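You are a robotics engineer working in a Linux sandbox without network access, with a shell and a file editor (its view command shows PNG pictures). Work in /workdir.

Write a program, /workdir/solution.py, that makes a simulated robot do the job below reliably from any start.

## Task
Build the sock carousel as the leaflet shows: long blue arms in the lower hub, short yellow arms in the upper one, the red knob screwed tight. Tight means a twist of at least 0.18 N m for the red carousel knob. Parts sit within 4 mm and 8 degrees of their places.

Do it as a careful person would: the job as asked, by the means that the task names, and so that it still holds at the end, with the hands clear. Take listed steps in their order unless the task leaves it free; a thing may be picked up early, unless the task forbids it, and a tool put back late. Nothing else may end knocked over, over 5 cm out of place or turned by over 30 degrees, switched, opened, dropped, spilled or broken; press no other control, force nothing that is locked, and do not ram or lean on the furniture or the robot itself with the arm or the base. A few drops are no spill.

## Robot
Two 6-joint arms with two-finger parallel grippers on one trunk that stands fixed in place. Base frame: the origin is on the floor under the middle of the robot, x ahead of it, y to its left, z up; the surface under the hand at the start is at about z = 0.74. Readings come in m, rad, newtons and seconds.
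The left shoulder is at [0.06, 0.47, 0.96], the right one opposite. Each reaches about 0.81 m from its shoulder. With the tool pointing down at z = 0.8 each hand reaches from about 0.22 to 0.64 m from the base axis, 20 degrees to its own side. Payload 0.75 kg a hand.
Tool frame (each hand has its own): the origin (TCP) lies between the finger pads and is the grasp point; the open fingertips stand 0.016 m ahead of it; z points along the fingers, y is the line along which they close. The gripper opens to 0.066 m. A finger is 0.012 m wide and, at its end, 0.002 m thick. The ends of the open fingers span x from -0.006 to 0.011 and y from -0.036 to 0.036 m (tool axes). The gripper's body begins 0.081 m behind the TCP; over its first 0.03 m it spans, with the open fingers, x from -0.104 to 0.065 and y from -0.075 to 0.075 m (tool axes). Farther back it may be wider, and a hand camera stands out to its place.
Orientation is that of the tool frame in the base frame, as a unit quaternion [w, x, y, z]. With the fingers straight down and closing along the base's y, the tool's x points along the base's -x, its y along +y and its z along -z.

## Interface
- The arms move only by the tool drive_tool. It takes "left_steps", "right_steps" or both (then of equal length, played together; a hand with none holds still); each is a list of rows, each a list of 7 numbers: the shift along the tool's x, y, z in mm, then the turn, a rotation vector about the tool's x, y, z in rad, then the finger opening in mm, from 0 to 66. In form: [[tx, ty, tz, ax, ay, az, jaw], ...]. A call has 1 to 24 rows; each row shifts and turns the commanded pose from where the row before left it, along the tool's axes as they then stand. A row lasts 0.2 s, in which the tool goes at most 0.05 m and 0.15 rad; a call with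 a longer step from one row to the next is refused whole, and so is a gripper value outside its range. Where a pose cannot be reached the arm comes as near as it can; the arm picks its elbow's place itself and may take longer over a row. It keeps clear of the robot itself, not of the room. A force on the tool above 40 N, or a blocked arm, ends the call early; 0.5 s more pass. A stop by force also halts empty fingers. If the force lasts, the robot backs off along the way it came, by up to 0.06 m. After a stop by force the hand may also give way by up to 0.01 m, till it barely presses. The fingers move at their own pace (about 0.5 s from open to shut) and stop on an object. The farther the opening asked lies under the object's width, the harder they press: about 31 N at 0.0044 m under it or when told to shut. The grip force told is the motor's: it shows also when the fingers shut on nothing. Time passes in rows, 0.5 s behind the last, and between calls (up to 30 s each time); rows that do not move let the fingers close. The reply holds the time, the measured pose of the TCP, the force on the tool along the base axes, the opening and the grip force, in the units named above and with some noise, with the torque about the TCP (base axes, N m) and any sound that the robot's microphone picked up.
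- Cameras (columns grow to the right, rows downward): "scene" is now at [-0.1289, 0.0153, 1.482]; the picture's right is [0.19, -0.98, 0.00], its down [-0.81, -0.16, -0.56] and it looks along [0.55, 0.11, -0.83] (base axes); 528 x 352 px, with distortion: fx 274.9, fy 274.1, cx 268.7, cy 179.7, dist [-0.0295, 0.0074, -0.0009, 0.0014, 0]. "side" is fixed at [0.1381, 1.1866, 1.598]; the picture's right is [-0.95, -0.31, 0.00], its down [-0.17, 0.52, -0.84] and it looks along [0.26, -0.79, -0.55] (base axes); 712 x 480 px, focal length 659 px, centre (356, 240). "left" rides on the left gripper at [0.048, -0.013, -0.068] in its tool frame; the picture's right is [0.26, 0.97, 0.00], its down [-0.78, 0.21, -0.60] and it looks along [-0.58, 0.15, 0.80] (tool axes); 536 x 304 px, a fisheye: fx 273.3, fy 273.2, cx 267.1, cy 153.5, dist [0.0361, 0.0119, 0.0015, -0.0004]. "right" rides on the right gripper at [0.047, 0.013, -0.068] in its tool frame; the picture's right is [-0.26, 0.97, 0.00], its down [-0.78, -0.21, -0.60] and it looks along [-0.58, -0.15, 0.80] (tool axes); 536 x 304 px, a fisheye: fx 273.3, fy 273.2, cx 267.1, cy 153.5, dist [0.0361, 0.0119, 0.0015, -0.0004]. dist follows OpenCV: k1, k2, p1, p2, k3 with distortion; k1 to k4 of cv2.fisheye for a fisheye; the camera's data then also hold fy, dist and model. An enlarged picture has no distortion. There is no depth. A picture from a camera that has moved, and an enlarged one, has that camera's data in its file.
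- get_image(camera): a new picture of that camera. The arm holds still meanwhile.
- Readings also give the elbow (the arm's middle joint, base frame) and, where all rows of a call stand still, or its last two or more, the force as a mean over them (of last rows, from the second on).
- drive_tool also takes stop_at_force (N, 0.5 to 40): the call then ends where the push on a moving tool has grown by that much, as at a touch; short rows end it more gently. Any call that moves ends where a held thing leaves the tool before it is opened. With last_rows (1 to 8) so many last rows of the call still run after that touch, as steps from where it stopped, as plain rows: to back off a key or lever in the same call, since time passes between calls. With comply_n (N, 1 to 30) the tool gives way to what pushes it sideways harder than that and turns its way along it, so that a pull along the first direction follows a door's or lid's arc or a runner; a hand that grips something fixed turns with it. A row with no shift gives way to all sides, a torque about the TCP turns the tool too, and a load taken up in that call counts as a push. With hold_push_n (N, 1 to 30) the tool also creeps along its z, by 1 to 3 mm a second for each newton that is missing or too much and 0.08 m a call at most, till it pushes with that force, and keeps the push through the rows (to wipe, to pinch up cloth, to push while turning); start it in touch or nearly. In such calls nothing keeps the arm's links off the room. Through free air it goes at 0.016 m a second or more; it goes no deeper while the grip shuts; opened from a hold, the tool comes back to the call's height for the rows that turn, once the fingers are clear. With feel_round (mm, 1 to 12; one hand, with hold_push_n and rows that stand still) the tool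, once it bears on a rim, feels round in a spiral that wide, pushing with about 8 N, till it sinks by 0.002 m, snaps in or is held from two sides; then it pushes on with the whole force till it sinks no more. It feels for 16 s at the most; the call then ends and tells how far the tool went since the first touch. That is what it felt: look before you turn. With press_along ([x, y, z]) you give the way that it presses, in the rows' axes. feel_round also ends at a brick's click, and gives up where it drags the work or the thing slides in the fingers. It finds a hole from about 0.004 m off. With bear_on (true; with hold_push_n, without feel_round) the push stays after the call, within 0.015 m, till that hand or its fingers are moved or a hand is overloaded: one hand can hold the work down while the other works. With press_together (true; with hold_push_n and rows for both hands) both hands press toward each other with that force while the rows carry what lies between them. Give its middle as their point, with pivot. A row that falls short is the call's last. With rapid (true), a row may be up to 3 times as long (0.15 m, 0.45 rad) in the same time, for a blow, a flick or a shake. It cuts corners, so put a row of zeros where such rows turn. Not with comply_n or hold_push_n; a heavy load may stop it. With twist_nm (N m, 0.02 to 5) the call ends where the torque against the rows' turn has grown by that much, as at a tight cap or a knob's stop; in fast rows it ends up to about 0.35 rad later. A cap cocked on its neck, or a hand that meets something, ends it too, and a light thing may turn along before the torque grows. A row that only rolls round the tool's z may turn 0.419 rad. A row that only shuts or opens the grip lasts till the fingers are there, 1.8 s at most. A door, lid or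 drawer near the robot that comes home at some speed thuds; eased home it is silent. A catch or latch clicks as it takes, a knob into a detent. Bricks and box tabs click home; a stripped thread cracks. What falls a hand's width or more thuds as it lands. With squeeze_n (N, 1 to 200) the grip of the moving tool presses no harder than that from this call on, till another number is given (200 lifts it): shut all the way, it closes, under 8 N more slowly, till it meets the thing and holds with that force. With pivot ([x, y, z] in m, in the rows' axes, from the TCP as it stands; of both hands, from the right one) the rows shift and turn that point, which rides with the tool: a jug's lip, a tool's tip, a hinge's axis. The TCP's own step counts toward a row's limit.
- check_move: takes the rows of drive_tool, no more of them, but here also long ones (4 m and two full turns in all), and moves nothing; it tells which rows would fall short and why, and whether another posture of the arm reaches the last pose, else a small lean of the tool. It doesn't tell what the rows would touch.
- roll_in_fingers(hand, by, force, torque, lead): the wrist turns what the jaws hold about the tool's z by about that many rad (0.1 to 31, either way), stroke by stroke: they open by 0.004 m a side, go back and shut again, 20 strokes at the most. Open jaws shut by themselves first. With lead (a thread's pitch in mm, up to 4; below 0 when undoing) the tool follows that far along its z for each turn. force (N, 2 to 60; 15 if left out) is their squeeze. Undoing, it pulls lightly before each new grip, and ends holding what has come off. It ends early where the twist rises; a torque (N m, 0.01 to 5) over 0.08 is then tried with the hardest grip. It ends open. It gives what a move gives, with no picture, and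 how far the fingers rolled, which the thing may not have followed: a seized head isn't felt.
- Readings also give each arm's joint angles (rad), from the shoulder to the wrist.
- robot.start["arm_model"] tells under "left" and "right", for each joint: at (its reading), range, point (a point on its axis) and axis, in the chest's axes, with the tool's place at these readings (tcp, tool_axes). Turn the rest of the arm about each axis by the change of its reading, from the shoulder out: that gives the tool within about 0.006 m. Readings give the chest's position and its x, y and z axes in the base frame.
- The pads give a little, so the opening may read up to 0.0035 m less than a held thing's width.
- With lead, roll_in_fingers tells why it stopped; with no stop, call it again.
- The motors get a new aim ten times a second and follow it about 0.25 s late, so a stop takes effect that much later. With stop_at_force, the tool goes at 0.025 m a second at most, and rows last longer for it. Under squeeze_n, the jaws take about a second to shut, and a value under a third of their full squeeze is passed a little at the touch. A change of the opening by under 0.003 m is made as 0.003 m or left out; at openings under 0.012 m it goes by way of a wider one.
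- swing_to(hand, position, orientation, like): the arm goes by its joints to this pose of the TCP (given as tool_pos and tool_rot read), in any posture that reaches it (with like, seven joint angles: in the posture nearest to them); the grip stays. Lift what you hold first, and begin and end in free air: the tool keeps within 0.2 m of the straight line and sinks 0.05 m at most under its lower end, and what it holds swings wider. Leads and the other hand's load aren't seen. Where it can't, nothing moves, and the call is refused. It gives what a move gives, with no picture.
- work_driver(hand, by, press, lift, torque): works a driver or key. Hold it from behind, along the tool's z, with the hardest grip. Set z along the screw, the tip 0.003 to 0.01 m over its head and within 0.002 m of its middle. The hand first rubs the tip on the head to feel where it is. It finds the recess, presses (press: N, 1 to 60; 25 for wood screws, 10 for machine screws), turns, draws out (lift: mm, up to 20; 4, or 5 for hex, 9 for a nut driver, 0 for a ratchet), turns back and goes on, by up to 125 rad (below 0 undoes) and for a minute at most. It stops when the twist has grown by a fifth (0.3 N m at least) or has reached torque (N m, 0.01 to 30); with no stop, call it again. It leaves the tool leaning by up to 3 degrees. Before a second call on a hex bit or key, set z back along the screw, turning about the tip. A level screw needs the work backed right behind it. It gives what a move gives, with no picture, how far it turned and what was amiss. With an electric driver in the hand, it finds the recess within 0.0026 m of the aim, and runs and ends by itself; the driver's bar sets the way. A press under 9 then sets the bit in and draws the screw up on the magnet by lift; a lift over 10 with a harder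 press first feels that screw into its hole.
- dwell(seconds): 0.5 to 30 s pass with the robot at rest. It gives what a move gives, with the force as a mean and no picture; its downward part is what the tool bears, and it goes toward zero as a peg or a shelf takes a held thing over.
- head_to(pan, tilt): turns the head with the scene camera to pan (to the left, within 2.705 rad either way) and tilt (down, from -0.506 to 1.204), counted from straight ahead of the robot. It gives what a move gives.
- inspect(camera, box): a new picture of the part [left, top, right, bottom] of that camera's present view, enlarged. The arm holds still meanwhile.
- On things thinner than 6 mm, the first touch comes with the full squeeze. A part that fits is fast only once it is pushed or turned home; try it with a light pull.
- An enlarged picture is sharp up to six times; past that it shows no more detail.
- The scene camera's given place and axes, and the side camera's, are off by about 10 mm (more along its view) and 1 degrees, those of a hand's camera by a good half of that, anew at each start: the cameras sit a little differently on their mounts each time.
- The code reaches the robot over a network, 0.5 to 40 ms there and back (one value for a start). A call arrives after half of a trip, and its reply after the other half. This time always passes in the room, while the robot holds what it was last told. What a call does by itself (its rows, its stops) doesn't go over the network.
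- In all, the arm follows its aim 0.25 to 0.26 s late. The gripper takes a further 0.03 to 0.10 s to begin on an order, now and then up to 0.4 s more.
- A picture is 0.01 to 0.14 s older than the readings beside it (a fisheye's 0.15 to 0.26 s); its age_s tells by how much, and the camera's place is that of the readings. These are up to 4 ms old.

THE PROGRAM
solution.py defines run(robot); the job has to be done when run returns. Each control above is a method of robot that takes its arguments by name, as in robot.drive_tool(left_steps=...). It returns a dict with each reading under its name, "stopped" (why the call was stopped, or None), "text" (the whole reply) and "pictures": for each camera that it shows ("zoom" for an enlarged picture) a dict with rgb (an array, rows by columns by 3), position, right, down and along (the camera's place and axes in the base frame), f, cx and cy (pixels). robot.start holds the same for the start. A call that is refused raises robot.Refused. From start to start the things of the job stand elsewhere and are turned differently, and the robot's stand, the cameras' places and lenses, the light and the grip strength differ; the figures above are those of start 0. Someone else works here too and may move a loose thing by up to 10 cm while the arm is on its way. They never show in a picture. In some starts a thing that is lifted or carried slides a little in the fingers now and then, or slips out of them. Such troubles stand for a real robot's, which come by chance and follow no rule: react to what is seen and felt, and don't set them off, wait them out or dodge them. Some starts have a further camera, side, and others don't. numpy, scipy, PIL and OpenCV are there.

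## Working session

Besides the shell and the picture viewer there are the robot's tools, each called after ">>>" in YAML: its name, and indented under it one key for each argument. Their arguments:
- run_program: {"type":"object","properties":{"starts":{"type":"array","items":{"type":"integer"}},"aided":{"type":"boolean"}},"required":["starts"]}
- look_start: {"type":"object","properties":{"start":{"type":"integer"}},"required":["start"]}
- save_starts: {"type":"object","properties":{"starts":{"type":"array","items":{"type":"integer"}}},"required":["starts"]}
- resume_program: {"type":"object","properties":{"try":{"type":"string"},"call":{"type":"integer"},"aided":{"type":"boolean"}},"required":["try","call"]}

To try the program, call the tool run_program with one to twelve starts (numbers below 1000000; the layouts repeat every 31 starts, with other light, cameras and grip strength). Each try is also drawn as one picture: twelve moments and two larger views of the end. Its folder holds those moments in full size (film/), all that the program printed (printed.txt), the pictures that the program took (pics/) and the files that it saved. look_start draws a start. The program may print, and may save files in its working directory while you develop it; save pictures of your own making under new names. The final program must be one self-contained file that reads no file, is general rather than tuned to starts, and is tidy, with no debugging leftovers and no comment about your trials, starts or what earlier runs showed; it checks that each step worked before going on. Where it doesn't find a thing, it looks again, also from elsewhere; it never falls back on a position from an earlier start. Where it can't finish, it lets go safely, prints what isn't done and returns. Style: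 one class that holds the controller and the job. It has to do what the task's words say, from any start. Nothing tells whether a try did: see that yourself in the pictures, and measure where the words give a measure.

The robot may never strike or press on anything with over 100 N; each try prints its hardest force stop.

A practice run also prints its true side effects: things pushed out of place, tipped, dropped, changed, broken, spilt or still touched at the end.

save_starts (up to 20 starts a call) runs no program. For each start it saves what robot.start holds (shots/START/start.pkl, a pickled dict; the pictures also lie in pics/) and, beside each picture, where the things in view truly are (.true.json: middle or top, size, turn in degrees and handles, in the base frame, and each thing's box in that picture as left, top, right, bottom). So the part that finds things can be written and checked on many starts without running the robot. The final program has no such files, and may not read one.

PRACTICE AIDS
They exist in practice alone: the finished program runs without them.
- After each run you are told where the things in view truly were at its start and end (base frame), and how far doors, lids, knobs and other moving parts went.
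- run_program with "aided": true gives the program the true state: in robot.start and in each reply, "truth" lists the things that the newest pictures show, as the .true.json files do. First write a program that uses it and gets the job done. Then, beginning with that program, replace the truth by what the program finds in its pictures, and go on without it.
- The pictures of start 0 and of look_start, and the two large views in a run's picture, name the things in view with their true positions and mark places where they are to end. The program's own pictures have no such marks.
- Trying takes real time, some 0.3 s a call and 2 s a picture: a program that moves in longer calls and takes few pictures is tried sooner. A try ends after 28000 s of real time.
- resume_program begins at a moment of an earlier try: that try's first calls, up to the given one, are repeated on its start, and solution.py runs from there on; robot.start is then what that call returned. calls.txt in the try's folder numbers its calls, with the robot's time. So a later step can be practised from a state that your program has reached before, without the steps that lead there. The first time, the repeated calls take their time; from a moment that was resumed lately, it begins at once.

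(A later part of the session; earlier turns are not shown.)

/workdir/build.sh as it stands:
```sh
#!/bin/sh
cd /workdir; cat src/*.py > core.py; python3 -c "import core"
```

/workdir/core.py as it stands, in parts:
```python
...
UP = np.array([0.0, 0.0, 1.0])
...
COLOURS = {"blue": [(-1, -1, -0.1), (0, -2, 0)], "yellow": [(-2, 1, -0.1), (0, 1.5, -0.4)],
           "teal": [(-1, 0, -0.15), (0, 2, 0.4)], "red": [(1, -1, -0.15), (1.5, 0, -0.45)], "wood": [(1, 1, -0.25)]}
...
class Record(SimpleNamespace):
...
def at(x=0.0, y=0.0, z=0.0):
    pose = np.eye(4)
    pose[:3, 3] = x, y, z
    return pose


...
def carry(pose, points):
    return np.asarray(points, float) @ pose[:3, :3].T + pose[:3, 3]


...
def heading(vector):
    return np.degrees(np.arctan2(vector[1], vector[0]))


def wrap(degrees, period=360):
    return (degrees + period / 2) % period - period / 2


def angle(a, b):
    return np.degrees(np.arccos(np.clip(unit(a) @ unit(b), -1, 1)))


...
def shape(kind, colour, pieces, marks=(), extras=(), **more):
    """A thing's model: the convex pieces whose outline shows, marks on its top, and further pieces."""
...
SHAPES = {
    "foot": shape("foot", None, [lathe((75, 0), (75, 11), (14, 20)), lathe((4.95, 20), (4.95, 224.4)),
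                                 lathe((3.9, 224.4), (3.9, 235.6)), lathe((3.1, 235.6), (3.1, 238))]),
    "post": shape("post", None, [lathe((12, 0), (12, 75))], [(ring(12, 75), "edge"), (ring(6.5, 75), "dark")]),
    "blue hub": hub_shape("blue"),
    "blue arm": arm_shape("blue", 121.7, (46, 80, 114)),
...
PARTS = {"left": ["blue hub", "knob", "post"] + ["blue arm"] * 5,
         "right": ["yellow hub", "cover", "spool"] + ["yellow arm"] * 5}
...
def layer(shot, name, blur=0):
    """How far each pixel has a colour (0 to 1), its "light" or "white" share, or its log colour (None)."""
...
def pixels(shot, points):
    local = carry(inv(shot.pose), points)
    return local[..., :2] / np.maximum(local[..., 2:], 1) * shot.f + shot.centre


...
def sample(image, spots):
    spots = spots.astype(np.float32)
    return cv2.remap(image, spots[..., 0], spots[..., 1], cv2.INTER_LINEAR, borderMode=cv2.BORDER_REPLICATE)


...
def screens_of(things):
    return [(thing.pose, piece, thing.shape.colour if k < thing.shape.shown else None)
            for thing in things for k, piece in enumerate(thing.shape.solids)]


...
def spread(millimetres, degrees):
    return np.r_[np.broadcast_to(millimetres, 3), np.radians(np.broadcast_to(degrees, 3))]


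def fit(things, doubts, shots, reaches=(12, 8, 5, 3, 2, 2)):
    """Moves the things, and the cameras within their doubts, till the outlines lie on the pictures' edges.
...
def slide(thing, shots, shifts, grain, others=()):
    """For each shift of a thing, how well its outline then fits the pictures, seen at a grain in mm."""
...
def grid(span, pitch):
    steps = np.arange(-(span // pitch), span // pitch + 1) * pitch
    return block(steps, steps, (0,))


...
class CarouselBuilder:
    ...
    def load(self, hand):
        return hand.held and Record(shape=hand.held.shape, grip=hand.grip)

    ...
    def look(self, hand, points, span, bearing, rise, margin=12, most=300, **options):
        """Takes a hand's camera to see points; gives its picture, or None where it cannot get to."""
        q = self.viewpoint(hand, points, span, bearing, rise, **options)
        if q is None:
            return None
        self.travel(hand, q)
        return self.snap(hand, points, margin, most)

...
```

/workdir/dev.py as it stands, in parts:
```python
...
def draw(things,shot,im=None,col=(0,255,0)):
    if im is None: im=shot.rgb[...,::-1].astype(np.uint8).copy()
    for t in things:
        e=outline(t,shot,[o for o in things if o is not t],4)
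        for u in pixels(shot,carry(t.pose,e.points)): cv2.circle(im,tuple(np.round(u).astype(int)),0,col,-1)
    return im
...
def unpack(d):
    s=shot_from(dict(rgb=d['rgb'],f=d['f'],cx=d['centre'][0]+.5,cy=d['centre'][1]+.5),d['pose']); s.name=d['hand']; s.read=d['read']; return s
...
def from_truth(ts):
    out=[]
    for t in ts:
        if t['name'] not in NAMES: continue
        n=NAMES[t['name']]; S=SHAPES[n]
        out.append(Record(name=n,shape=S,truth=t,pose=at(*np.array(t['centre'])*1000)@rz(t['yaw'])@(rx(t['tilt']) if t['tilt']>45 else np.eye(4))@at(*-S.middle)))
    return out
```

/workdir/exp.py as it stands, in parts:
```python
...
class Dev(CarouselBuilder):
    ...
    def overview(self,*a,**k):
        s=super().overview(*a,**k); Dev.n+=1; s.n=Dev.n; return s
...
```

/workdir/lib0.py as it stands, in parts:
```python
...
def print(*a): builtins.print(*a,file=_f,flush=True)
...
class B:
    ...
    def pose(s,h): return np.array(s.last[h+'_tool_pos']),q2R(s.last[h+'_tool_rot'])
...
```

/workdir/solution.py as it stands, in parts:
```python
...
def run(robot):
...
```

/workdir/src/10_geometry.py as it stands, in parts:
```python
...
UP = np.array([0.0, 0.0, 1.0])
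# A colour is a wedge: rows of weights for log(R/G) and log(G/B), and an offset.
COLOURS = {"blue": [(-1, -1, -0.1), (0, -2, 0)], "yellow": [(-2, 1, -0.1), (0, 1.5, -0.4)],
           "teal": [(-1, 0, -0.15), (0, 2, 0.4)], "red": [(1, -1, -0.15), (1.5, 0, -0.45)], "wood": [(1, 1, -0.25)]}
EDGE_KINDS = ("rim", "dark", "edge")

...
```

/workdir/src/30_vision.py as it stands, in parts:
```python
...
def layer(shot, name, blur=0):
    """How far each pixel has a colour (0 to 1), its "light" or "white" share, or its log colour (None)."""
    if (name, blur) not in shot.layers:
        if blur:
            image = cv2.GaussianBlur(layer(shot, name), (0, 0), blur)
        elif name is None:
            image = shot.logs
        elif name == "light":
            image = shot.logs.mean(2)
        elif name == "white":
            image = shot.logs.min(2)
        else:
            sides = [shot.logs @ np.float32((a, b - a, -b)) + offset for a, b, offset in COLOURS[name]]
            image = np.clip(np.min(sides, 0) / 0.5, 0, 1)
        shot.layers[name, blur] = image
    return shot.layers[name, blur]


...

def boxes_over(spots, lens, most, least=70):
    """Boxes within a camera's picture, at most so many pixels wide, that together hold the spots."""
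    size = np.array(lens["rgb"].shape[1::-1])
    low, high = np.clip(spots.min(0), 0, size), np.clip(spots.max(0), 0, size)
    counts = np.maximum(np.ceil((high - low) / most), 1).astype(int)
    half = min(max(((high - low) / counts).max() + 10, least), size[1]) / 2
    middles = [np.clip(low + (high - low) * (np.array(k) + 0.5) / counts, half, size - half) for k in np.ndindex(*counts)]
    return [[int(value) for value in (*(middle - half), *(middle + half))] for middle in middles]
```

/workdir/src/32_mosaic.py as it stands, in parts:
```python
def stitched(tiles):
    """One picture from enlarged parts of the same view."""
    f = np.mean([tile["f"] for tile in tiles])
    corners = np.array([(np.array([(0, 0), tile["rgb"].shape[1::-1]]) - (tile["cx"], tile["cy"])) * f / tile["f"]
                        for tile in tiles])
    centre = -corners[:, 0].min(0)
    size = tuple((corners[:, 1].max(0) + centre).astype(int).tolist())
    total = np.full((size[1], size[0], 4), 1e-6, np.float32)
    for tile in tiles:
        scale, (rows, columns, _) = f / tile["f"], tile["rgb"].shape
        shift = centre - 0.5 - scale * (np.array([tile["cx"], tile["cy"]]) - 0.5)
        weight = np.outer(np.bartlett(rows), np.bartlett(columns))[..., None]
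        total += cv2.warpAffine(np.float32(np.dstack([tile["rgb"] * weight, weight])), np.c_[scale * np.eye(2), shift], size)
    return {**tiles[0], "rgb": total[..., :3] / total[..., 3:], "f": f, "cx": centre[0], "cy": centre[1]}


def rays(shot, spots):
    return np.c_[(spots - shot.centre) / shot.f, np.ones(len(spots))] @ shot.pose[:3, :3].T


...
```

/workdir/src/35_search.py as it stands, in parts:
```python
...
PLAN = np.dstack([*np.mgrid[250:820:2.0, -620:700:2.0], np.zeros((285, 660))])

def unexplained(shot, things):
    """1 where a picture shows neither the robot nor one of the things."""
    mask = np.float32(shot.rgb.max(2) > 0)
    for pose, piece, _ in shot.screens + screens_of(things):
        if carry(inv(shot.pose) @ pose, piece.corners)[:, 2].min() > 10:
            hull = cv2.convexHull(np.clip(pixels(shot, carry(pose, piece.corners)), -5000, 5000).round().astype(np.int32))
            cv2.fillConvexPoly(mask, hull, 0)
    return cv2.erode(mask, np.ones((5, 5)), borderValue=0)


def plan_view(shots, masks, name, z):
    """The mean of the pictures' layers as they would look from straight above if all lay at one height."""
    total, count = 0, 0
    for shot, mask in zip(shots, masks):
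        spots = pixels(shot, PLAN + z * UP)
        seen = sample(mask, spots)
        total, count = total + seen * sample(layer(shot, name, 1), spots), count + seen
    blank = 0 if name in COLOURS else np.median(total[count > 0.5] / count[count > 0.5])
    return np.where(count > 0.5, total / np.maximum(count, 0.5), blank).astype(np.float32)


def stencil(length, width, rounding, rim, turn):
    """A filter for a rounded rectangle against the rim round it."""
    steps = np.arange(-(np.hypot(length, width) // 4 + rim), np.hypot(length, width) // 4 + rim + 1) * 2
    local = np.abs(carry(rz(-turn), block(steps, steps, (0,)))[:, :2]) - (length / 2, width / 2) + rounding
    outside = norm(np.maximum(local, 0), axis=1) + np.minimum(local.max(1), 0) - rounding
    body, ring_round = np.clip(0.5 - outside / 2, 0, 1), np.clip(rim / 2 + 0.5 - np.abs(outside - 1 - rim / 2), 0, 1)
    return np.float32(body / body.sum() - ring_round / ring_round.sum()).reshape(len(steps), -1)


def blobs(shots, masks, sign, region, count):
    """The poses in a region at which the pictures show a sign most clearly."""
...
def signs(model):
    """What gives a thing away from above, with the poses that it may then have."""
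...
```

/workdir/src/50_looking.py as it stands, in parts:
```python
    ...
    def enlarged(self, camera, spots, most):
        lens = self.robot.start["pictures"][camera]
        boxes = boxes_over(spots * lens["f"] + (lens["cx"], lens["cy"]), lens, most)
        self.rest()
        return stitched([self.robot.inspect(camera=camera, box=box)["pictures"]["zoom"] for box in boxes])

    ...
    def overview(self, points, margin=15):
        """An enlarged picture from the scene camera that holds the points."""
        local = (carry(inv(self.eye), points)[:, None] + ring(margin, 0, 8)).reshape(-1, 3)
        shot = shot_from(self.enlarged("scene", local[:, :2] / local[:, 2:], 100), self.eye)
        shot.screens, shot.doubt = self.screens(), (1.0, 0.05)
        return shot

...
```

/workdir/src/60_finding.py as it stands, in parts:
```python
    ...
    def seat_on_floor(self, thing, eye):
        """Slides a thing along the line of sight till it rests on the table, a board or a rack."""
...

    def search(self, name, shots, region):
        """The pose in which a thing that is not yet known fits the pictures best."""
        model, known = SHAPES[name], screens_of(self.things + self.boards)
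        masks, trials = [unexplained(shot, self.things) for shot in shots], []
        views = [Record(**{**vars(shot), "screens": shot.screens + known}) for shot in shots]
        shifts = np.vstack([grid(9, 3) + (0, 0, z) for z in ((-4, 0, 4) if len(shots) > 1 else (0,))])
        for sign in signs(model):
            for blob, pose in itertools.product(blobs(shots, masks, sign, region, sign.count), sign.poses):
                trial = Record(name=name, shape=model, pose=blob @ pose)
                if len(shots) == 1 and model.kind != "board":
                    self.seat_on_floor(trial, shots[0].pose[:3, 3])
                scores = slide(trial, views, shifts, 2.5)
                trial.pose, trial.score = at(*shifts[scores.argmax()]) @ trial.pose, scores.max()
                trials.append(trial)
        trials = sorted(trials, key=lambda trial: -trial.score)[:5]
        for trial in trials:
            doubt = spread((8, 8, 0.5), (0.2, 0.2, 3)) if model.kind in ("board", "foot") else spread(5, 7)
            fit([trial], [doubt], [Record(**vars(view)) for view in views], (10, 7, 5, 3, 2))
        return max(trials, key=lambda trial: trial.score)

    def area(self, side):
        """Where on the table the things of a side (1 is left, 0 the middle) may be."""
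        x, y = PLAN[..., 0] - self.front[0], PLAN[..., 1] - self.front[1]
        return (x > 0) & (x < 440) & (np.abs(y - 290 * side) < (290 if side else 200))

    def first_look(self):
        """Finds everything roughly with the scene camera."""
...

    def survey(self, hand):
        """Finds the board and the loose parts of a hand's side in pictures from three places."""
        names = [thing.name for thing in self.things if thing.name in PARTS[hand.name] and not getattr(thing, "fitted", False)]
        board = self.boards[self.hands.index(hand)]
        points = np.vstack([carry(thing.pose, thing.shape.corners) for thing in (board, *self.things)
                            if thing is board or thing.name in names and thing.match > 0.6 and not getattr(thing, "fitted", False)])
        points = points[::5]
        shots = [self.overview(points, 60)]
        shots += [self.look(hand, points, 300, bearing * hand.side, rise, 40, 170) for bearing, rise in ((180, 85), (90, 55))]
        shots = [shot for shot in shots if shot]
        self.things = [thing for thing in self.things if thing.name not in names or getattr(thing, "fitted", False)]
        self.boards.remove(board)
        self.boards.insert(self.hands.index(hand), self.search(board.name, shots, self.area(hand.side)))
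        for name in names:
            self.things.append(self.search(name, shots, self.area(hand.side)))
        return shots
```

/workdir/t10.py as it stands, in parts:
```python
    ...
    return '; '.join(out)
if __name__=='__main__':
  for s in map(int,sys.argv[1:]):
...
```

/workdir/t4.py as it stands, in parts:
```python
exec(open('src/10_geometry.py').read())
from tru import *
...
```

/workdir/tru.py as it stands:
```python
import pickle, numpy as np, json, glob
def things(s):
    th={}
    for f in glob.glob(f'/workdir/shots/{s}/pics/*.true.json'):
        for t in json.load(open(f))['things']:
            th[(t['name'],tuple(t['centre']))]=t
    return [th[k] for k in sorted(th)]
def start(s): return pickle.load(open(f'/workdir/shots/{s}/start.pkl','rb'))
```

View /workdir/v/a.png

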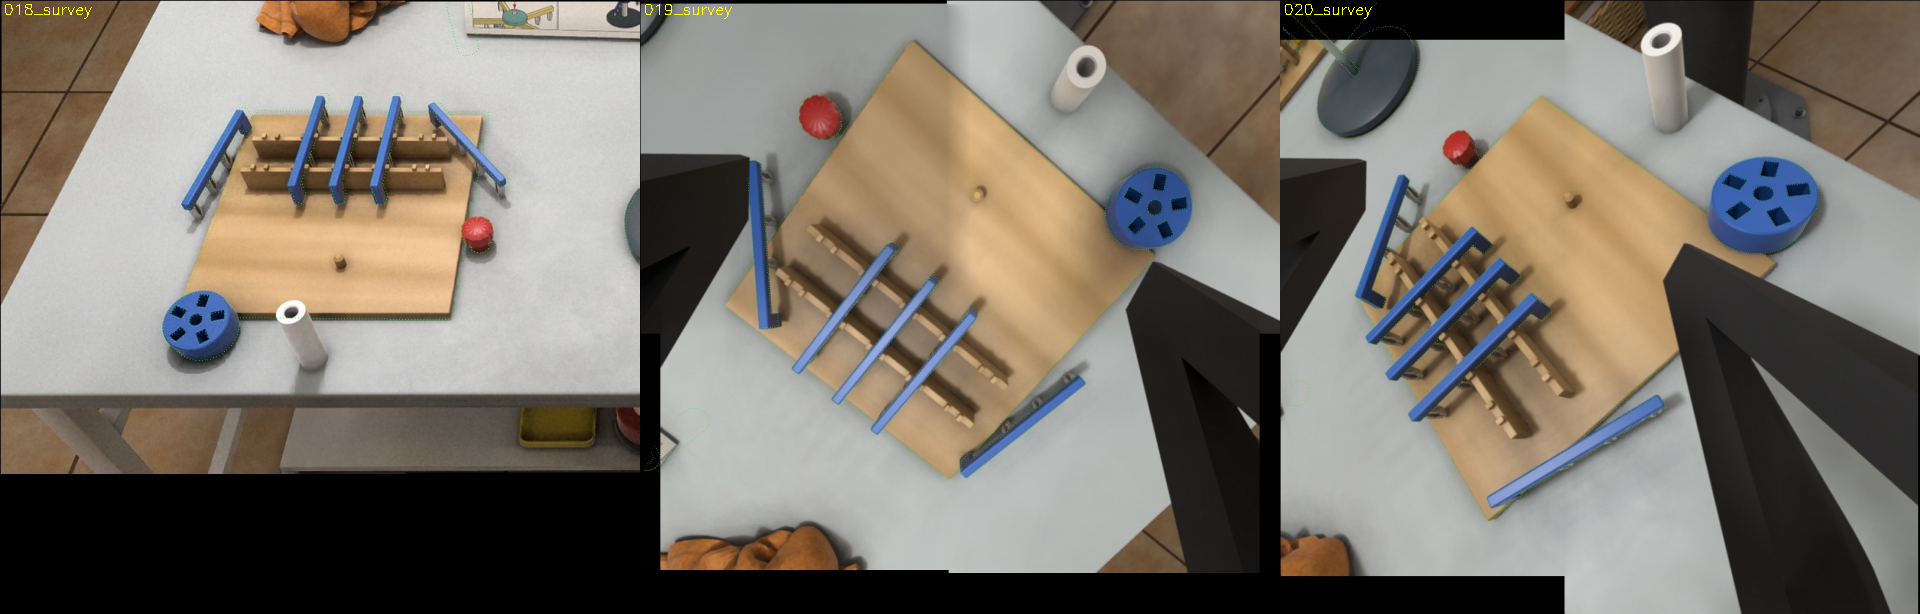

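```bash
cd /workdir; python3 - <<'E'
p='src/32_mosaic.py'; s=open(p).read()
i=s.index('        weight = np.outer'); j=s.index('def rays')
s=s[:i]+'''        weight = np.outer(np.bartlett(rows), np.bartlett(columns))[..., None]
        part = cv2.warpAffine(np.float32(np.dstack([tile["rgb"] * weight, weight])), np.c_[scale * np.eye(2), shift], size)
        both = (part[..., 3] > 0.005) & (total[..., 3] > 0.005)
        if both.sum() > 200:
            part[..., :3] *= (total[both, :3] / total[both, 3:]).mean(0) / (part[both, :3] / part[both, 3:]).mean(0)
        total += part
    return {**tiles[0], "rgb": total[..., :3] / (total[..., 3:] + 1e-9), "f": f, "cx": centre[0], "cy": centre[1]}
'''
s=s.replace('np.full((size[1], size[0], 4), 1e-6, np.float32)','np.zeros((size[1], size[0], 4), np.float32)')
open(p,'w').write(s)
p='src/30_vision.py'; s=open(p).read()
i=s.index('def boxes_over')
s=s[:i]+'''def boxes_over(spots, size, most, aspect):
    """Boxes within a picture of a size, at most about so many pixels high, that together hold the spots."""
    low, high = np.clip(spots.min(0), 0, size), np.clip(spots.max(0), 0, size)
    counts = np.maximum(np.ceil((high - low) / (aspect, 1) / most), 1).astype(int)
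    half = np.clip((((high - low) / counts + 10) / (aspect, 1)).max(), 60, size[1]) / 2 * np.array([aspect, 1])
    middles = [np.clip(low + (high - low) * (np.array(k) + 0.5) / counts, half, size - half) for k in np.ndindex(*counts)]
    return [[int(value) for value in (*(middle - half), *(middle + half))] for middle in middles]
'''
open(p,'w').write(s)
p='src/50_looking.py'; s=open(p).read()
s=s.replace('''        boxes = boxes_over(spots * lens["f"] + (lens["cx"], lens["cy"]), lens, most)
''','''        boxes = boxes_over(spots * lens["f"] + (lens["cx"], lens["cy"]), np.array(lens["rgb"].shape[1::-1]), most,
                           1.5 if camera == "scene" else 1)
''').replace('local[:, :2] / local[:, 2:], 100)','local[:, :2] / local[:, 2:], 85)')
open(p,'w').write(s)
E
./build.sh; python3 - <<'E'
import sys; sys.path.insert(0,'/workdir')
from exp import *
for S in (2,7):
    b,_=pickle.load(open(f'/workdir/runs/014_start{S}/cp_survey.pkl','rb')); T=from_truth(tru.things(S))
    for t in b.things:
        c=carry(t.pose,t.shape.middle); U=[np.array(u.truth['centre'])*1000 for u in T if u.name==t.name]
        if U: u=min(U,key=lambda u:norm(u-c)); print(S,t.name,u,(c-u).round(1),round(t.match,2))
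    print([x.pose[:3,3] for x in b.boards], tru.start(S)['chest position'],tru.start(S)['chest axes'])
E
```

```text
2 foot [487. -34. 859.] [-5.8 -3.9 -0.6] 0.7
2 blue hub [361. 418. 757.] [-1.7 -3.9 -1.7] 0.97
2 post [336. 315. 777.] [408.1 -85.4   3. ] 0.13
2 blue arm [568. 285. 768.] [-3.3 -6.  -0.7] 0.8
2 blue arm [554. 457. 759.] [-1.2 -4.4 -1.7] 0.91
2 blue arm [568. 325. 768.] [-2.5 -5.1 -1.1] 0.86
2 blue arm [572. 205. 763.] [-2.6 -7.1 -3.5] 0.83
2 blue arm [568. 365. 768.] [-1.6 -4.6 -1.7] 0.78
2 yellow hub [ 445. -292.  760.] [ 0.2  2.  -3.4] 0.99
2 cover [ 446. -365.  761.] [ 1.   1.7 -4.2] 0.68
2 spool [ 352. -161.  768.] [-0.6 -0.3 -1.3] 0.85
2 yellow arm [ 565. -366.  768.] [ 1.6  4.  -5.1] 0.98
2 yellow arm [ 561. -286.  768.] [ 0.3  3.5 -4.5] 0.93
2 yellow arm [ 559. -246.  768.] [-0.5  3.1 -4.2] 0.9
2 yellow arm [ 556. -206.  768.] [-0.5  3.6 -3.6] 0.87
2 yellow arm [ 563. -326.  768.] [  2.5   1.4 -10.9] 0.71
[array([508.53, 318.62, 738.34]), array([ 521.19, -285.25,  735.35])] [0.0001, 0.0001, 0.9599] [[1.0, -0.0004, 0.0], [0.0004, 1.0, 0.0], [0.0, 0.0, 1.0]]
7 foot [538.  75. 859.] [-6.7 -6.2 -0.7] 0.84
7 blue hub [463. 470. 760.] [-1.6 -5.  -1.6] 0.89
7 post [549. 439. 785.] [ -14.6 -386.    -6.1] 0.19
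7 blue arm [526. 255. 764.] [-4.6 -4.6  1. ] 0.9
7 blue arm [616. 274. 768.] [ -4.2 -10.1   0.7] 0.87
7 blue arm [406. 265. 756.] [-4.5 -5.4 -1.3] 0.97
7 blue arm [592. 400. 764.] [-1.7 -8.3  0.8] 0.9
7 blue arm [679. 523. 744.] [-10.3  -9.8   6.7] 0.7
7 yellow hub [ 513. -212.  760.] [-3.9 -1.2 -1.4] 0.98
7 cover [ 488. -338.  761.] [-4.5 -0.6 -3.1] 0.76
7 spool [ 390. -184.  768.] [ 389.2 -288.7   -0.2] 0.16
7 yellow arm [ 611. -311.  768.] [-3.7 -1.7 -2. ] 0.92
7 yellow arm [ 617. -232.  768.] [-3.9 -0.9 -0.9] 0.91
7 yellow arm [ 440. -261.  751.] [-2.6 -1.   2.8] 0.84
7 yellow arm [ 591. -351.  764.] [-1.4 -4.9 -8.2] 0.7
7 yellow arm [ 600. -105.  752.] [-3.7 -1.1 -1.8] 0.92
[array([554.06, 345.85, 738.49]), array([ 572.74, -229.44,  738.67])] [0.0, 0.0, 0.9601] [[1.0, -0.0004, 0.0], [0.0004, 1.0, 0.0], [0.0, 0.0, 1.0]]
```

```bash
cd /workdir; python3 - <<'E'
p='src/35_search.py'; s=open(p).read()
i=s.index('    total, count = 0, 0'); j=s.index('def stencil')
s=s[:i]+'''    total, count = 0, 0.5
    for shot, mask in zip(shots, masks):
        spots = pixels(shot, PLAN + z * UP)
        seen, view = sample(mask, spots), sample(layer(shot, name, 1), spots)
        usual = 0 if name in COLOURS else np.median(view[seen > 0.5])
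        total, count = total + seen * (view - usual), count + seen
    return np.float32(total / count)


'''+s[j:]
open(p,'w').write(s)
p='src/60_finding.py'; s=open(p).read()
i=s.index('    def search('); j=s.index('    def area(')
s=s[:i]+'''    def search(self, name, shots, region):
        """The pose in which a thing that is not yet known fits the pictures best."""
        model, known = SHAPES[name], screens_of(self.things + self.boards)
        masks, found = [unexplained(shot, self.things) for shot in shots], []
        views = [Record(**{**vars(shot), "screens": shot.screens + known}) for shot in shots]
        shifts = np.vstack([grid(9, 3) + (0, 0, z) for z in ((-4, 0, 4) if len(shots) > 1 else (0,))])
        doubt = spread((8, 8, 2), (0.2, 0.2, 3)) if model.kind in ("board", "foot") else spread(5, 7)
        groups = [slice(None)] + [slice(k, k + 1) for k in range(len(shots)) if len(shots) > 1]
        for group, sign in itertools.product(groups, signs(model)):
            trials = []
            for blob, pose in itertools.product(blobs(shots[group], masks[group], sign, region, sign.count), sign.poses):
                trial = Record(name=name, shape=model, pose=blob @ pose, fitted=False)
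                if len(shots[group]) == 1 and model.kind != "board":
                    self.seat_on_floor(trial, shots[group][0].pose[:3, 3])
                scores = slide(trial, views, shifts, 2.5)
                trial.pose, trial.score = at(*shifts[scores.argmax()]) @ trial.pose, scores.max()
                trials.append(trial)
            for trial in sorted(trials, key=lambda trial: -trial.score)[:5]:
                fit([trial], [doubt], [Record(**vars(view)) for view in views], (10, 7, 5, 3, 2))
                found.append(trial)
            best = max(found, key=lambda trial: trial.score)
            if best.match > 0.65:
                break
        return best

'''+s[j:]
s=s.replace('''        return (x > 0) & (x < 440) & (np.abs(y - 290 * side) < (290 if side else 200))''','''        return (x > 0) & (x < np.where(np.abs(y) < 290, 400, 440)) & (np.abs(y - 290 * side) < (290 if side else 200))''')
i=s.index('    def survey(')
s=s[:i]+'''    def loose(self, hand):
        return [thing for thing in self.things if thing.name in PARTS[hand.name] and not thing.fitted]

    def survey(self, hand):
        """Finds the board and the loose parts of a hand's side in pictures from three places."""
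        board, loose = self.boards[self.hands.index(hand)], self.loose(hand)
        points = np.vstack([carry(board.pose, board.shape.solids[0].corners)]
                           + [carry(thing.pose, thing.shape.key[:6]) for thing in loose if thing.match > 0.6])
        shots = [self.overview(points, 60)]
        shots += [self.look(hand, points, 300, bearing * hand.side, rise, 40, 170) for bearing, rise in ((180, 85), (90, 50))]
        self.interpret(hand, [shot for shot in shots if shot])
        return shots

    def interpret(self, hand, shots):
        board, loose = self.boards[self.hands.index(hand)], self.loose(hand)
        self.things = [thing for thing in self.things if thing not in loose]
        self.boards.remove(board)
        board = self.search(board.name, shots, self.area(hand.side))
        self.boards.insert(self.hands.index(hand), board)
        shots[0].doubt, flat = (5, 0.1), spread(5, (0.5, 0.5, 3))
        fit([board], [flat], shots, (10, 7, 5, 3, 2))
        shots[0].doubt = (1, 0.05)
        for thing in loose:
            self.things.append(self.search(thing.name, shots, self.area(hand.side)))
        good = [thing for thing in self.loose(hand) if thing.match > 0.5]
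        fit([board, *good], [flat] + [spread(3, 3)] * len(good), shots, (5, 3, 2, 2))
'''
open(p,'w').write(s)
E
./build.sh; cat > t12.py <<'E'
from exp import *
def replay(run):
    S=int(run.split('start')[1]); b,_=pickle.load(open(f'/workdir/runs/{run}/cp_survey.pkl','rb')); T=from_truth(tru.things(S%31))
    for t in b.things: t.fitted=t.name=='foot'
    for h in b.hands:
        D=pickle.load(open(f'/workdir/runs/{run}/survey_{h.name}.pkl','rb')); shots=[unpack(d) for d in D]
        for s,d in zip(shots,D): s.screens=d['screens']
        t0=time.time(); p=[s.pose for s in shots]; b.interpret(h,shots); print(S,h.name,'%.0fs'%(time.time()-t0),[(s.pose[:3,3]-q[:3,3]).round(1) for s,q in zip(shots,p)],round(b.boards[b.hands.index(h)].match,2))
        for k,s in enumerate(shots): cv2.imwrite(f'v/s{S}{h.name}{k}.png',draw(b.things+b.boards,s))
        for t in b.loose(h):
            c=carry(t.pose,t.shape.middle); U=[u for u in T if u.name==t.name]
            if U:
                u=min(U,key=lambda u:norm(np.array(u.truth['centre'])*1000-c)); print('  ',t.name,(c-np.array(u.truth['centre'])*1000).round(1),'m%.2f'%t.match,'dy%.0f'%(wrap(heading(t.pose[:3,0])-u.truth['yaw'])*(t.shape.kind=='arm')),'tilt %.0f/%d'%(angle(t.pose[:3,2],UP),u.truth['tilt']))
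            else: print('  ',t.name,'m%.2f'%t.match)
if __name__=='__main__':
    for r in sys.argv[1:]: replay(r)
E
export OMP_NUM_THREADS=1 OPENBLAS_NUM_THREADS=1; python3 t12.py 014_start2 > v/o1 & python3 t12.py 014_start7 > v/o2; wait; cat v/o1 v/o2
```

```text
2 left 14s [array([-5.5, -3.3,  3.9]), array([ 0.3, -1.1, -0. ]), array([-0. ,  0.7, -0.5])] 0.9
   blue hub [-1.8 -4.8 -3.4] m0.97 dy-0 tilt 9/10
   knob m0.90
   post [-2.4 -4.8 -1.9] m0.73 dy-0 tilt 0/0
   blue arm [-0.7 -4.1 -3.2] m0.87 dy0 tilt 4/3
   blue arm [-0.3 -5.4 -3.8] m0.87 dy-0 tilt 3/0
   blue arm [-0.2 -4.6 -3.6] m0.77 dy-0 tilt 3/0
   blue arm [-0.2 -6.8 -3.9] m0.85 dy-0 tilt 2/0
   blue arm [-0.1 -6.8 -3.4] m0.84 dy-0 tilt 10/7
2 right 14s [array([-17.6,  10.1,  16. ]), array([-0.1, -0.5,  0.3]), array([ 0.4, -0.2, -0.6])] 0.99
   yellow hub [-0.3  2.7 -3.7] m1.00 dy0 tilt 1/0
   cover [ 0.7  2.4 -4.2] m0.73 dy-0 tilt 1/0
   spool [-2.2  2.3 -1.9] m0.87 dy0 tilt 1/0
   yellow arm [ 1.5  4.5 -5.8] m0.97 dy1 tilt 1/0
   yellow arm [ 0.7  4.5 -5.4] m0.96 dy1 tilt 1/0
   yellow arm [-0.   4.8 -5. ] m0.91 dy1 tilt 2/0
   yellow arm [-0.7  4.6 -4.9] m0.93 dy1 tilt 1/0
   yellow arm [-0.3  6.6 -5.2] m0.84 dy1 tilt 7/0
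7 left 14s [array([-7.1, -5. ,  4.6]), array([ 0.1, -0.5,  0.4]), array([ 0.4,  0.7, -0.4])] 0.89
   blue hub [-2.3 -5.4 -2.8] m0.92 dy-0 tilt 1/0
   knob m0.76
   post [-1.8 -6.9 -2. ] m0.89 dy0 tilt 0/0
   blue arm [-1.2 -8.2 -1.5] m0.93 dy179 tilt 3/0
   blue arm [-4.8 -7.1 -2.7] m0.96 dy-0 tilt 1/0
   blue arm [-4.6 -9.4 -0.2] m0.88 dy-1 tilt 1/0
   blue arm [ -3.7 -13.3  -4. ] m0.83 dy-0 tilt 17/0
   blue arm [-2.5 -8.8  0.6] m0.71 dy-3 tilt 92/90
7 right 13s [array([-10.1,   5. ,   8.8]), array([-0.2, -0. ,  0. ]), array([ 0.7, -0.5, -0.4])] 0.96
   yellow hub [-4.2 -0.9 -1.7] m0.99 dy-0 tilt 0/0
   cover [-4.6 -0.8 -2.2] m0.80 dy-0 tilt 0/0
   spool [-4.6 -1.1 -0.8] m0.87 dy0 tilt 0/0
   yellow arm [-3.3 -1.9 -2.7] m0.96 dy-0 tilt 3/3
   yellow arm [-3.8 -1.8 -2.4] m0.93 dy-0 tilt 1/0
   yellow arm [-4.4 -0.7 -0.8] m0.92 dy0 tilt 90/90
   yellow arm [-4.   0.1 -2.3] m0.92 dy-0 tilt 90/90
   yellow arm [-3.8 -0.2 -2.8] m0.92 dy-0 tilt 1/0
```

```bash
cd /workdir; python3 -c "
import cv2,numpy as np
ims=[cv2.imread(f'v/s7left{k}.png') for k in range(3)]
print([i.shape for i in ims])
a=cv2.resize(ims[0][20:260,200:560],None,fx=2.5,fy=2.5); b=cv2.resize(ims[2],None,fx=600/ims[2].shape[0],fy=600/ims[2].shape[0],interpolation=cv2.INTER_AREA)
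cv2.imwrite('v/a.png',np.hstack([a,b]))"
```

```text
[(355, 736, 3), (1032, 1045, 3), (1056, 1581, 3)]
```

View /workdir/v/a.png

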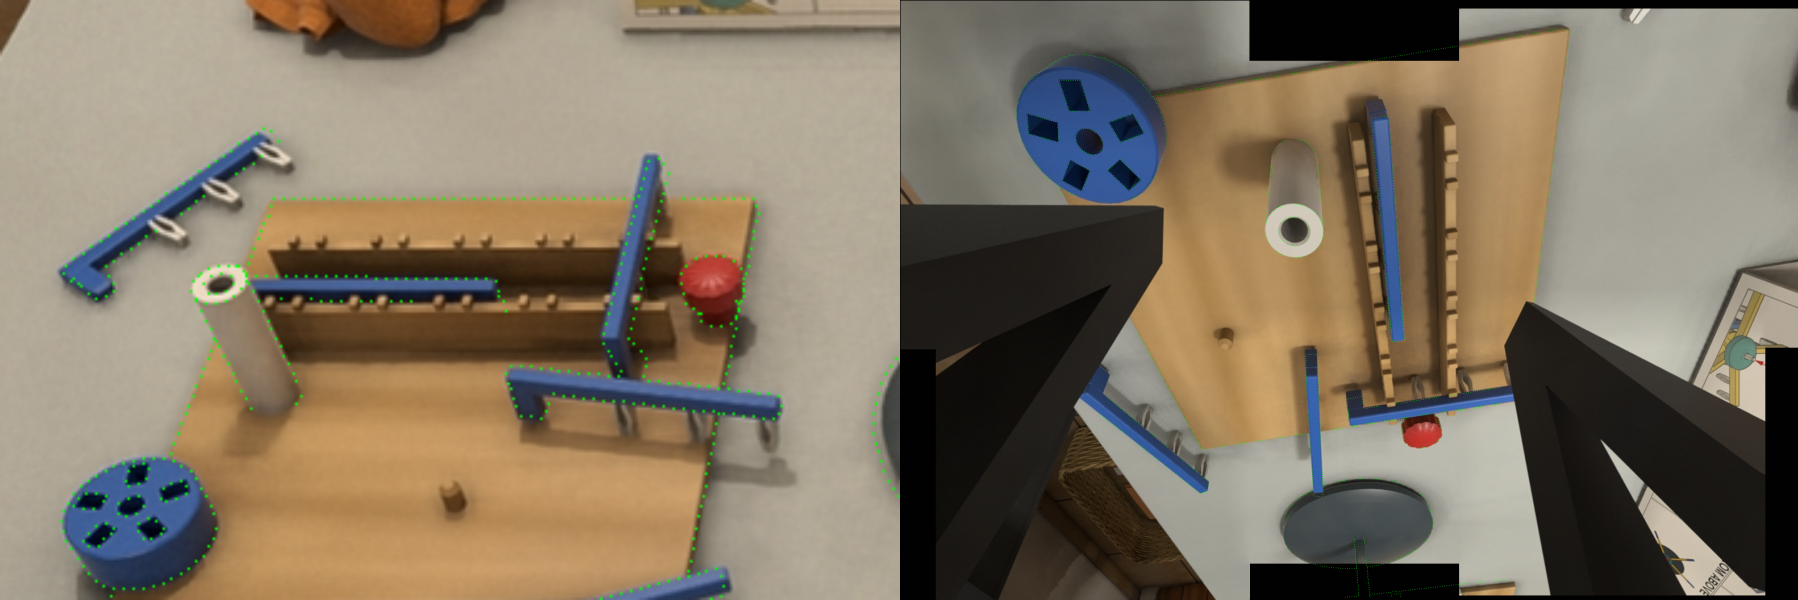

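```bash
cd /workdir; python3 - <<'E'
p='src/35_search.py'; s=open(p).read()
i=s.index('def unexplained'); j=s.index('def plan_view')
s=s[:i]+'''def silhouette(shot, screens):
    mask = np.zeros(shot.size[::-1], np.float32)
    for pose, piece, _ in screens:
        corners = carry(pose, piece.corners)
        if carry(inv(shot.pose), corners)[:, 2].min() > 10:
            hull = cv2.convexHull(np.clip(pixels(shot, corners) * 16, -1e5, 1e5).astype(np.int32))
            cv2.fillConvexPoly(mask, hull, 1, shift=4)
    return mask


def unexplained(shot, things):
    """1 where a picture shows neither the robot nor one of the things."""
    mask = (shot.rgb.max(2) > 0) * (1 - silhouette(shot, shot.screens + screens_of(things)))
    return cv2.erode(mask, np.ones((5, 5)), borderValue=0)


def merit(thing, shots, masks):
    """How much of the pictures a fitted thing explains."""
    model, area = thing.shape, 0
    if model.colour in (None, "wood"):
        return thing.score
    for shot, mask in zip(shots, masks):
        covers = mask * silhouette(shot, screens_of([thing])[:model.shown])
        area += (covers * (layer(shot, model.colour) - 0.3)).sum() * (norm((thing.pose - shot.pose)[:3, 3]) / shot.f) ** 2
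    return area * (1 + thing.match)


'''+s[j:]
open(p,'w').write(s)
p='src/60_finding.py'; s=open(p).read()
i=s.index('        doubt = spread((8, 8, 2)'); j=s.index('    def area(')
s=s[:i]+'''        doubts = [spread((8, 8, 2), (0.2, 0.2, 3))] if model.kind in ("board", "foot") else [spread(5, 0.7), spread(5, 8)]
        groups = [slice(None)] + [slice(k, k + 1) for k in range(len(shots)) if len(shots) > 1]
        for group, sign in itertools.product(groups, signs(model)):
            for blob in blobs(shots[group], masks[group], sign, region, sign.count):
                trials = [Record(name=name, shape=model, pose=blob @ pose, fitted=False) for pose in sign.poses]
                for trial in trials:
                    if len(shots[group]) == 1 and model.kind != "board":
                        self.seat_on_floor(trial, shots[group][0].pose[:3, 3])
                    scores = slide(trial, views, shifts, 2.5)
                    trial.pose, trial.score = at(*shifts[scores.argmax()]) @ trial.pose, scores.max()
                for trial, doubt in itertools.product(sorted(trials, key=lambda trial: -trial.score)[:4], doubts):
                    found.append(Record(**vars(trial)))
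                    fit(found[-1:], [doubt], [Record(**vars(view)) for view in views], (10, 7, 5, 3, 2))
                    found[-1].merit = merit(found[-1], shots, masks)
                best = max(found, key=lambda trial: trial.merit)
                if best.match > 0.7:
                    return best
        return best

'''+s[j:]
open(p,'w').write(s)
E
./build.sh; export OMP_NUM_THREADS=1 OPENBLAS_NUM_THREADS=1; python3 t12.py 014_start2 > v/o1 & python3 t12.py 014_start7 > v/o2; wait; cat v/o1 v/o2 | grep "arm\|s \["
```

```text
2 left 12s [array([-5.5, -3.2,  4. ]), array([ 0.2, -1.1,  0.1]), array([ 0. ,  0.7, -0.4])] 0.9
   blue arm [-0.1 -4.6 -3.5] m0.76 dy180 tilt 3/0
   blue arm [-0.8 -4.1 -3.1] m0.87 dy0 tilt 4/3
   blue arm [-0.4 -7.  -3.3] m0.76 dy180 tilt 10/7
   blue arm [-0.3 -6.4 -3.6] m0.85 dy180 tilt 3/0
   blue arm [-0.3 -6.7 -3.8] m0.81 dy180 tilt 2/0
2 right 13s [array([-17.6,  10.1,  16. ]), array([-0.1, -0.5,  0.3]), array([ 0.4, -0.2, -0.6])] 0.99
   yellow arm [-0.   4.8 -5. ] m0.91 dy1 tilt 2/0
   yellow arm [ 1.5  4.5 -5.8] m0.98 dy1 tilt 1/0
   yellow arm [ 0.8  4.5 -5.4] m0.96 dy1 tilt 1/0
   yellow arm [-0.7  4.6 -5. ] m0.92 dy1 tilt 1/0
   yellow arm [-0.3  6.6 -5.3] m0.84 dy1 tilt 7/0
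7 left 14s [array([-7.1, -4.9,  4.6]), array([ 0.1, -0.5,  0.4]), array([ 0.4,  0.8, -0.4])] 0.89
   blue arm [-3.8 -4.4 -0.4] m0.88 dy179 tilt 1/0
   blue arm [-1.1 -8.1 -1.6] m0.93 dy179 tilt 3/0
   blue arm [ -3.4 -13.2  -4. ] m0.85 dy180 tilt 16/0
   blue arm [-4.8 -7.  -2.7] m0.96 dy-1 tilt 1/0
   blue arm [-2.4 -8.8  0.6] m0.73 dy-2 tilt 92/90
7 right 13s [array([-10.1,   5. ,   8.8]), array([-0.2, -0. ,  0. ]), array([ 0.7, -0.5, -0.4])] 0.96
   yellow arm [-3.8 -1.8 -2.3] m0.93 dy-0 tilt 1/0
   yellow arm [-3.3 -1.9 -2.7] m0.96 dy-0 tilt 3/3
   yellow arm [-4.4 -0.7 -0.8] m0.92 dy0 tilt 90/90
   yellow arm [-3.8 -0.2 -2.8] m0.93 dy-0 tilt 1/0
   yellow arm [-4.   0.1 -2.3] m0.92 dy-0 tilt 90/90
```

```bash
cd /workdir; python3 - <<'E'
from exp import *
ims=[]
for S,k in((2,0),(2,2),(7,2)):
    d=pickle.load(open(f'runs/014_start{S}/survey_left.pkl','rb'))[k]; s=unpack(d); L=layer(s,'blue')
    ims.append(cv2.resize(L*255,None,fx=500/L.shape[0],fy=500/L.shape[0],interpolation=cv2.INTER_AREA))
cv2.imwrite('v/a.png',np.hstack(ims).astype(np.uint8))
E
```

```text
(no output)
```

View /workdir/v/a.png

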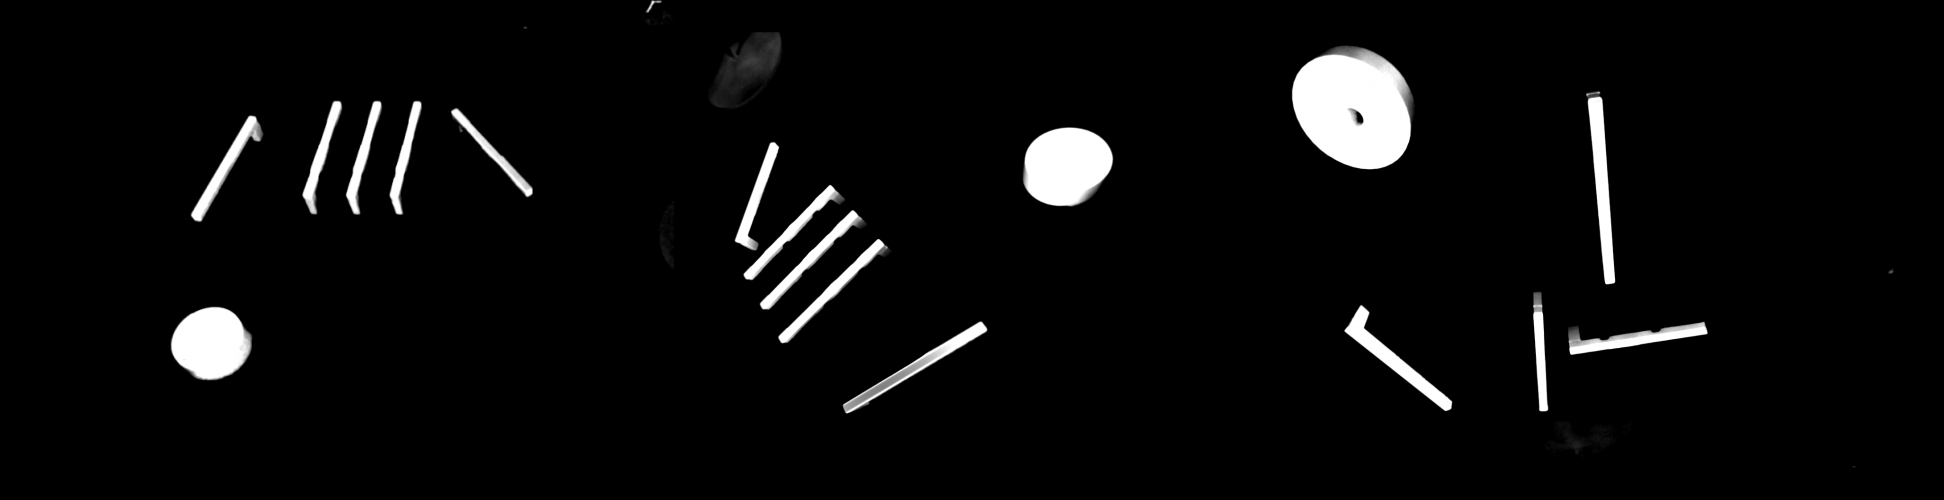

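```bash
cd /workdir; python3 - <<'E'
from exp import *
ims=[]
for S,k,box in((2,2,(130,330,560,760)),(7,2,(640,100,1150,800))):
    d=pickle.load(open(f'runs/014_start{S}/survey_left.pkl','rb'))[k]; s=unpack(d); l,t,r,b=box; G=s.logs[t:b,l:r]
    v=G[...,2]-G[...,0]
    im=cv2.applyColorMap(np.uint8(np.clip((v+1)/2,0,1)*255),cv2.COLORMAP_TURBO)
    for x in (np.uint8(np.clip((s.rgb[t:b,l:r,::-1]/255)**.6*255,0,255)),im): ims.append(cv2.resize(x,None,fx=520/x.shape[0],fy=520/x.shape[0]))
bar=cv2.applyColorMap(np.uint8(np.repeat(np.linspace(255,0,520)[:,None],30,1)),cv2.COLORMAP_TURBO); bar[::52]=0
cv2.imwrite('v/a.png',np.hstack(ims+[bar]))
E
```

```text
(no output)
```

View /workdir/v/a.png

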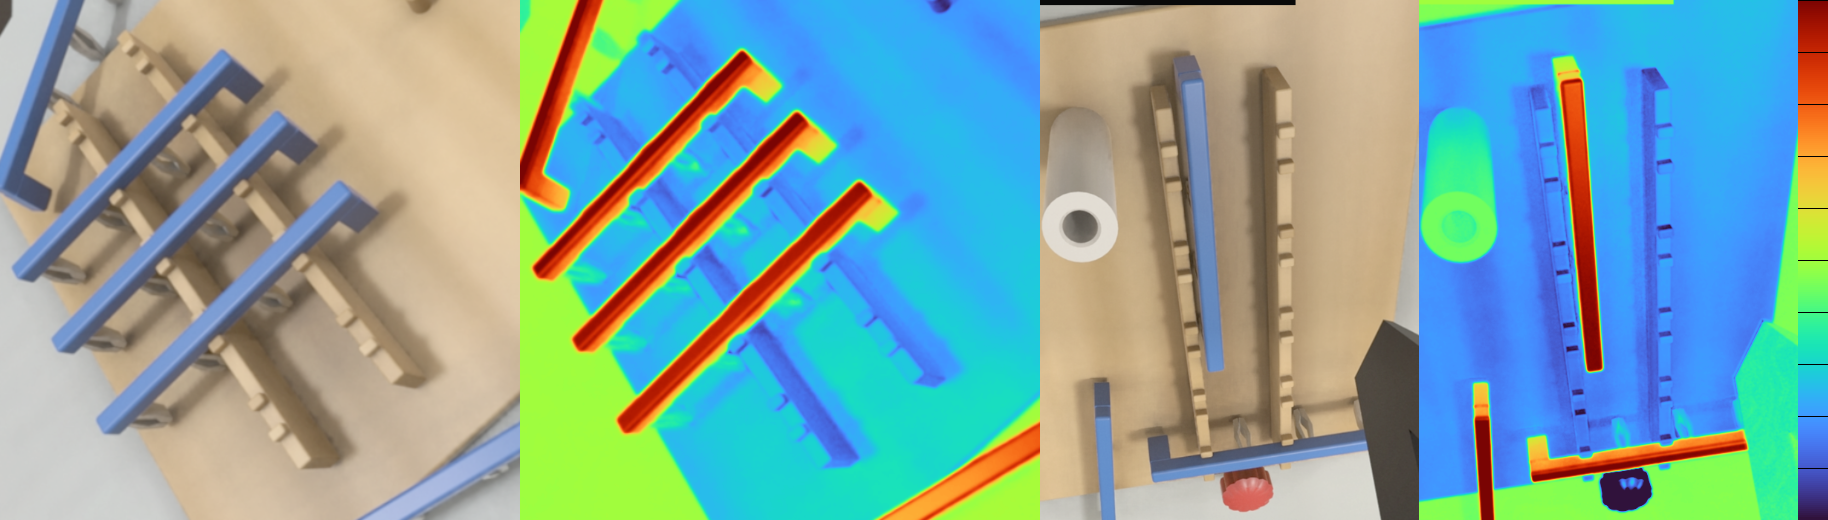

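```bash
cd /workdir; python3 - <<'E'
p='src/10_geometry.py'; s=open(p).read()
i=s.index('# A colour is'); j=s.index('EDGE_KINDS')
s=s[:i]+'''# A colour is a wedge: rows of weights for log(R/G), log(G/B) and the light thrown back by wood, and an offset.
COLOURS = {"blue": [(-1, -1, 0.7, -0.15), (0, -2, 1, 0.05)], "yellow": [(-2, 1, 0, -0.1), (0, 1.5, 0, -0.4)],
           "teal": [(-1, 0, 0.3, -0.15), (0, 2, 0, 0.4)], "red": [(1, -1, 0, -0.15), (1.5, 0, 0, -0.45)],
           "wood": [(1, 1, 0, -0.25)]}
'''+s[j:]
open(p,'w').write(s)
p='src/30_vision.py'; s=open(p).read()
s=s.replace('''            sides = [shot.logs @ np.float32((a, b - a, -b)) + offset for a, b, offset in COLOURS[name]]
''','''            warmth = cv2.blur(np.clip(shot.logs[..., 0] - shot.logs[..., 2], 0, 0.7), (int(0.15 * shot.f),) * 2)
            sides = [shot.logs @ np.float32((a, b - a, -b)) + c * warmth + offset for a, b, c, offset in COLOURS[name]]
''')
open(p,'w').write(s)
E
sed -i 's/(layer(shot, model.colour) - 0.3)/(np.minimum(layer(shot, model.colour), 0.6) - 0.15)/' src/35_search.py
./build.sh; export OMP_NUM_THREADS=1 OPENBLAS_NUM_THREADS=1; python3 t12.py 014_start2 > v/o1 & python3 t12.py 014_start7 > v/o2; wait; cat v/o1 v/o2 | grep "blue\|cover\|knob"
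```

```text
   blue hub [-1.8 -4.7 -3. ] m0.98 dy-0 tilt 10/10
   knob m0.89
   blue arm [-0.8 -5.5 -2.7] m0.82 dy180 tilt 1/0
   blue arm [-0.8 -6.8 -3. ] m0.81 dy180 tilt 5/0
   blue arm [-1.  -5.8 -3.1] m0.82 dy180 tilt 1/0
   blue arm [-0.8 -4.3 -2.5] m0.89 dy0 tilt 4/3
   blue arm [-0.9 -6.3 -3.3] m0.83 dy-0 tilt 8/7
   cover [ 0.7  2.4 -4.1] m0.75 dy-0 tilt 1/0
   blue hub [-2.2 -5.4 -2.9] m0.95 dy-0 tilt 1/0
   knob m0.76
   blue arm [-3.6 -6.3 -1.3] m0.85 dy179 tilt 3/0
   blue arm [-1.6 -8.1 -1.4] m0.88 dy179 tilt 1/0
   blue arm [-3.5 -9.  -3.5] m0.90 dy-0 tilt 1/0
   blue arm [-4.7 -6.9 -2.7] m0.95 dy-0 tilt 1/0
   blue arm [-8.4 -8.9  3.3] m0.69 dy2 tilt 91/90
   cover [-4.5 -0.9 -2.1] m0.83 dy-0 tilt 0/0
```

```bash
cd /workdir; python3 - <<'E' 2>&1 | head -40
import core
from exp import *
import t12
m0=core.merit; n=[0]
def m(t,shots,masks):
    v=m0(t,shots,masks)
    if t.name=='blue arm':
        n[0]+=1; print('hd %.0f tilt %.0f'%(heading(t.pose[:3,0]),angle(t.pose[:3,2],UP)),carry(t.pose,(58,0,4.7)).round(1),'m %.2f score %.0f merit %.0f'%(t.match,t.score,v),[int(m0(t,[s],[k])/(1+t.match)) for s,k in zip(shots,masks)])
        if n[0]==8: sys.exit()
    return v
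core.merit=m; t12.replay('014_start2')
E
```

```text
hd -0 tilt 0 [566.5 358.9 776.5] m 0.92 score 215 merit 3085 [575, 451, 577]
hd -0 tilt 0 [566.5 358.9 776.6] m 0.92 score 213 merit 3082 [575, 452, 578]
hd 180 tilt 0 [567.1 358.9 776.9] m 0.83 score 160 merit 3189 [548, 531, 665]
hd 180 tilt 1 [567.2 358.9 776.7] m 0.83 score 161 merit 3206 [553, 533, 666]
hd -0 tilt 180 [566.5 358.9 777.1] m 0.79 score 125 merit 2490 [461, 425, 501]
hd -0 tilt 179 [566.5 358.9 777. ] m 0.78 score 118 merit 2486 [465, 428, 502]
hd 180 tilt 180 [567.2 358.8 776.7] m 0.73 score 101 merit 2886 [536, 503, 625]
hd 180 tilt 179 [567.2 358.8 776.5] m 0.74 score 102 merit 2908 [541, 504, 628]
```

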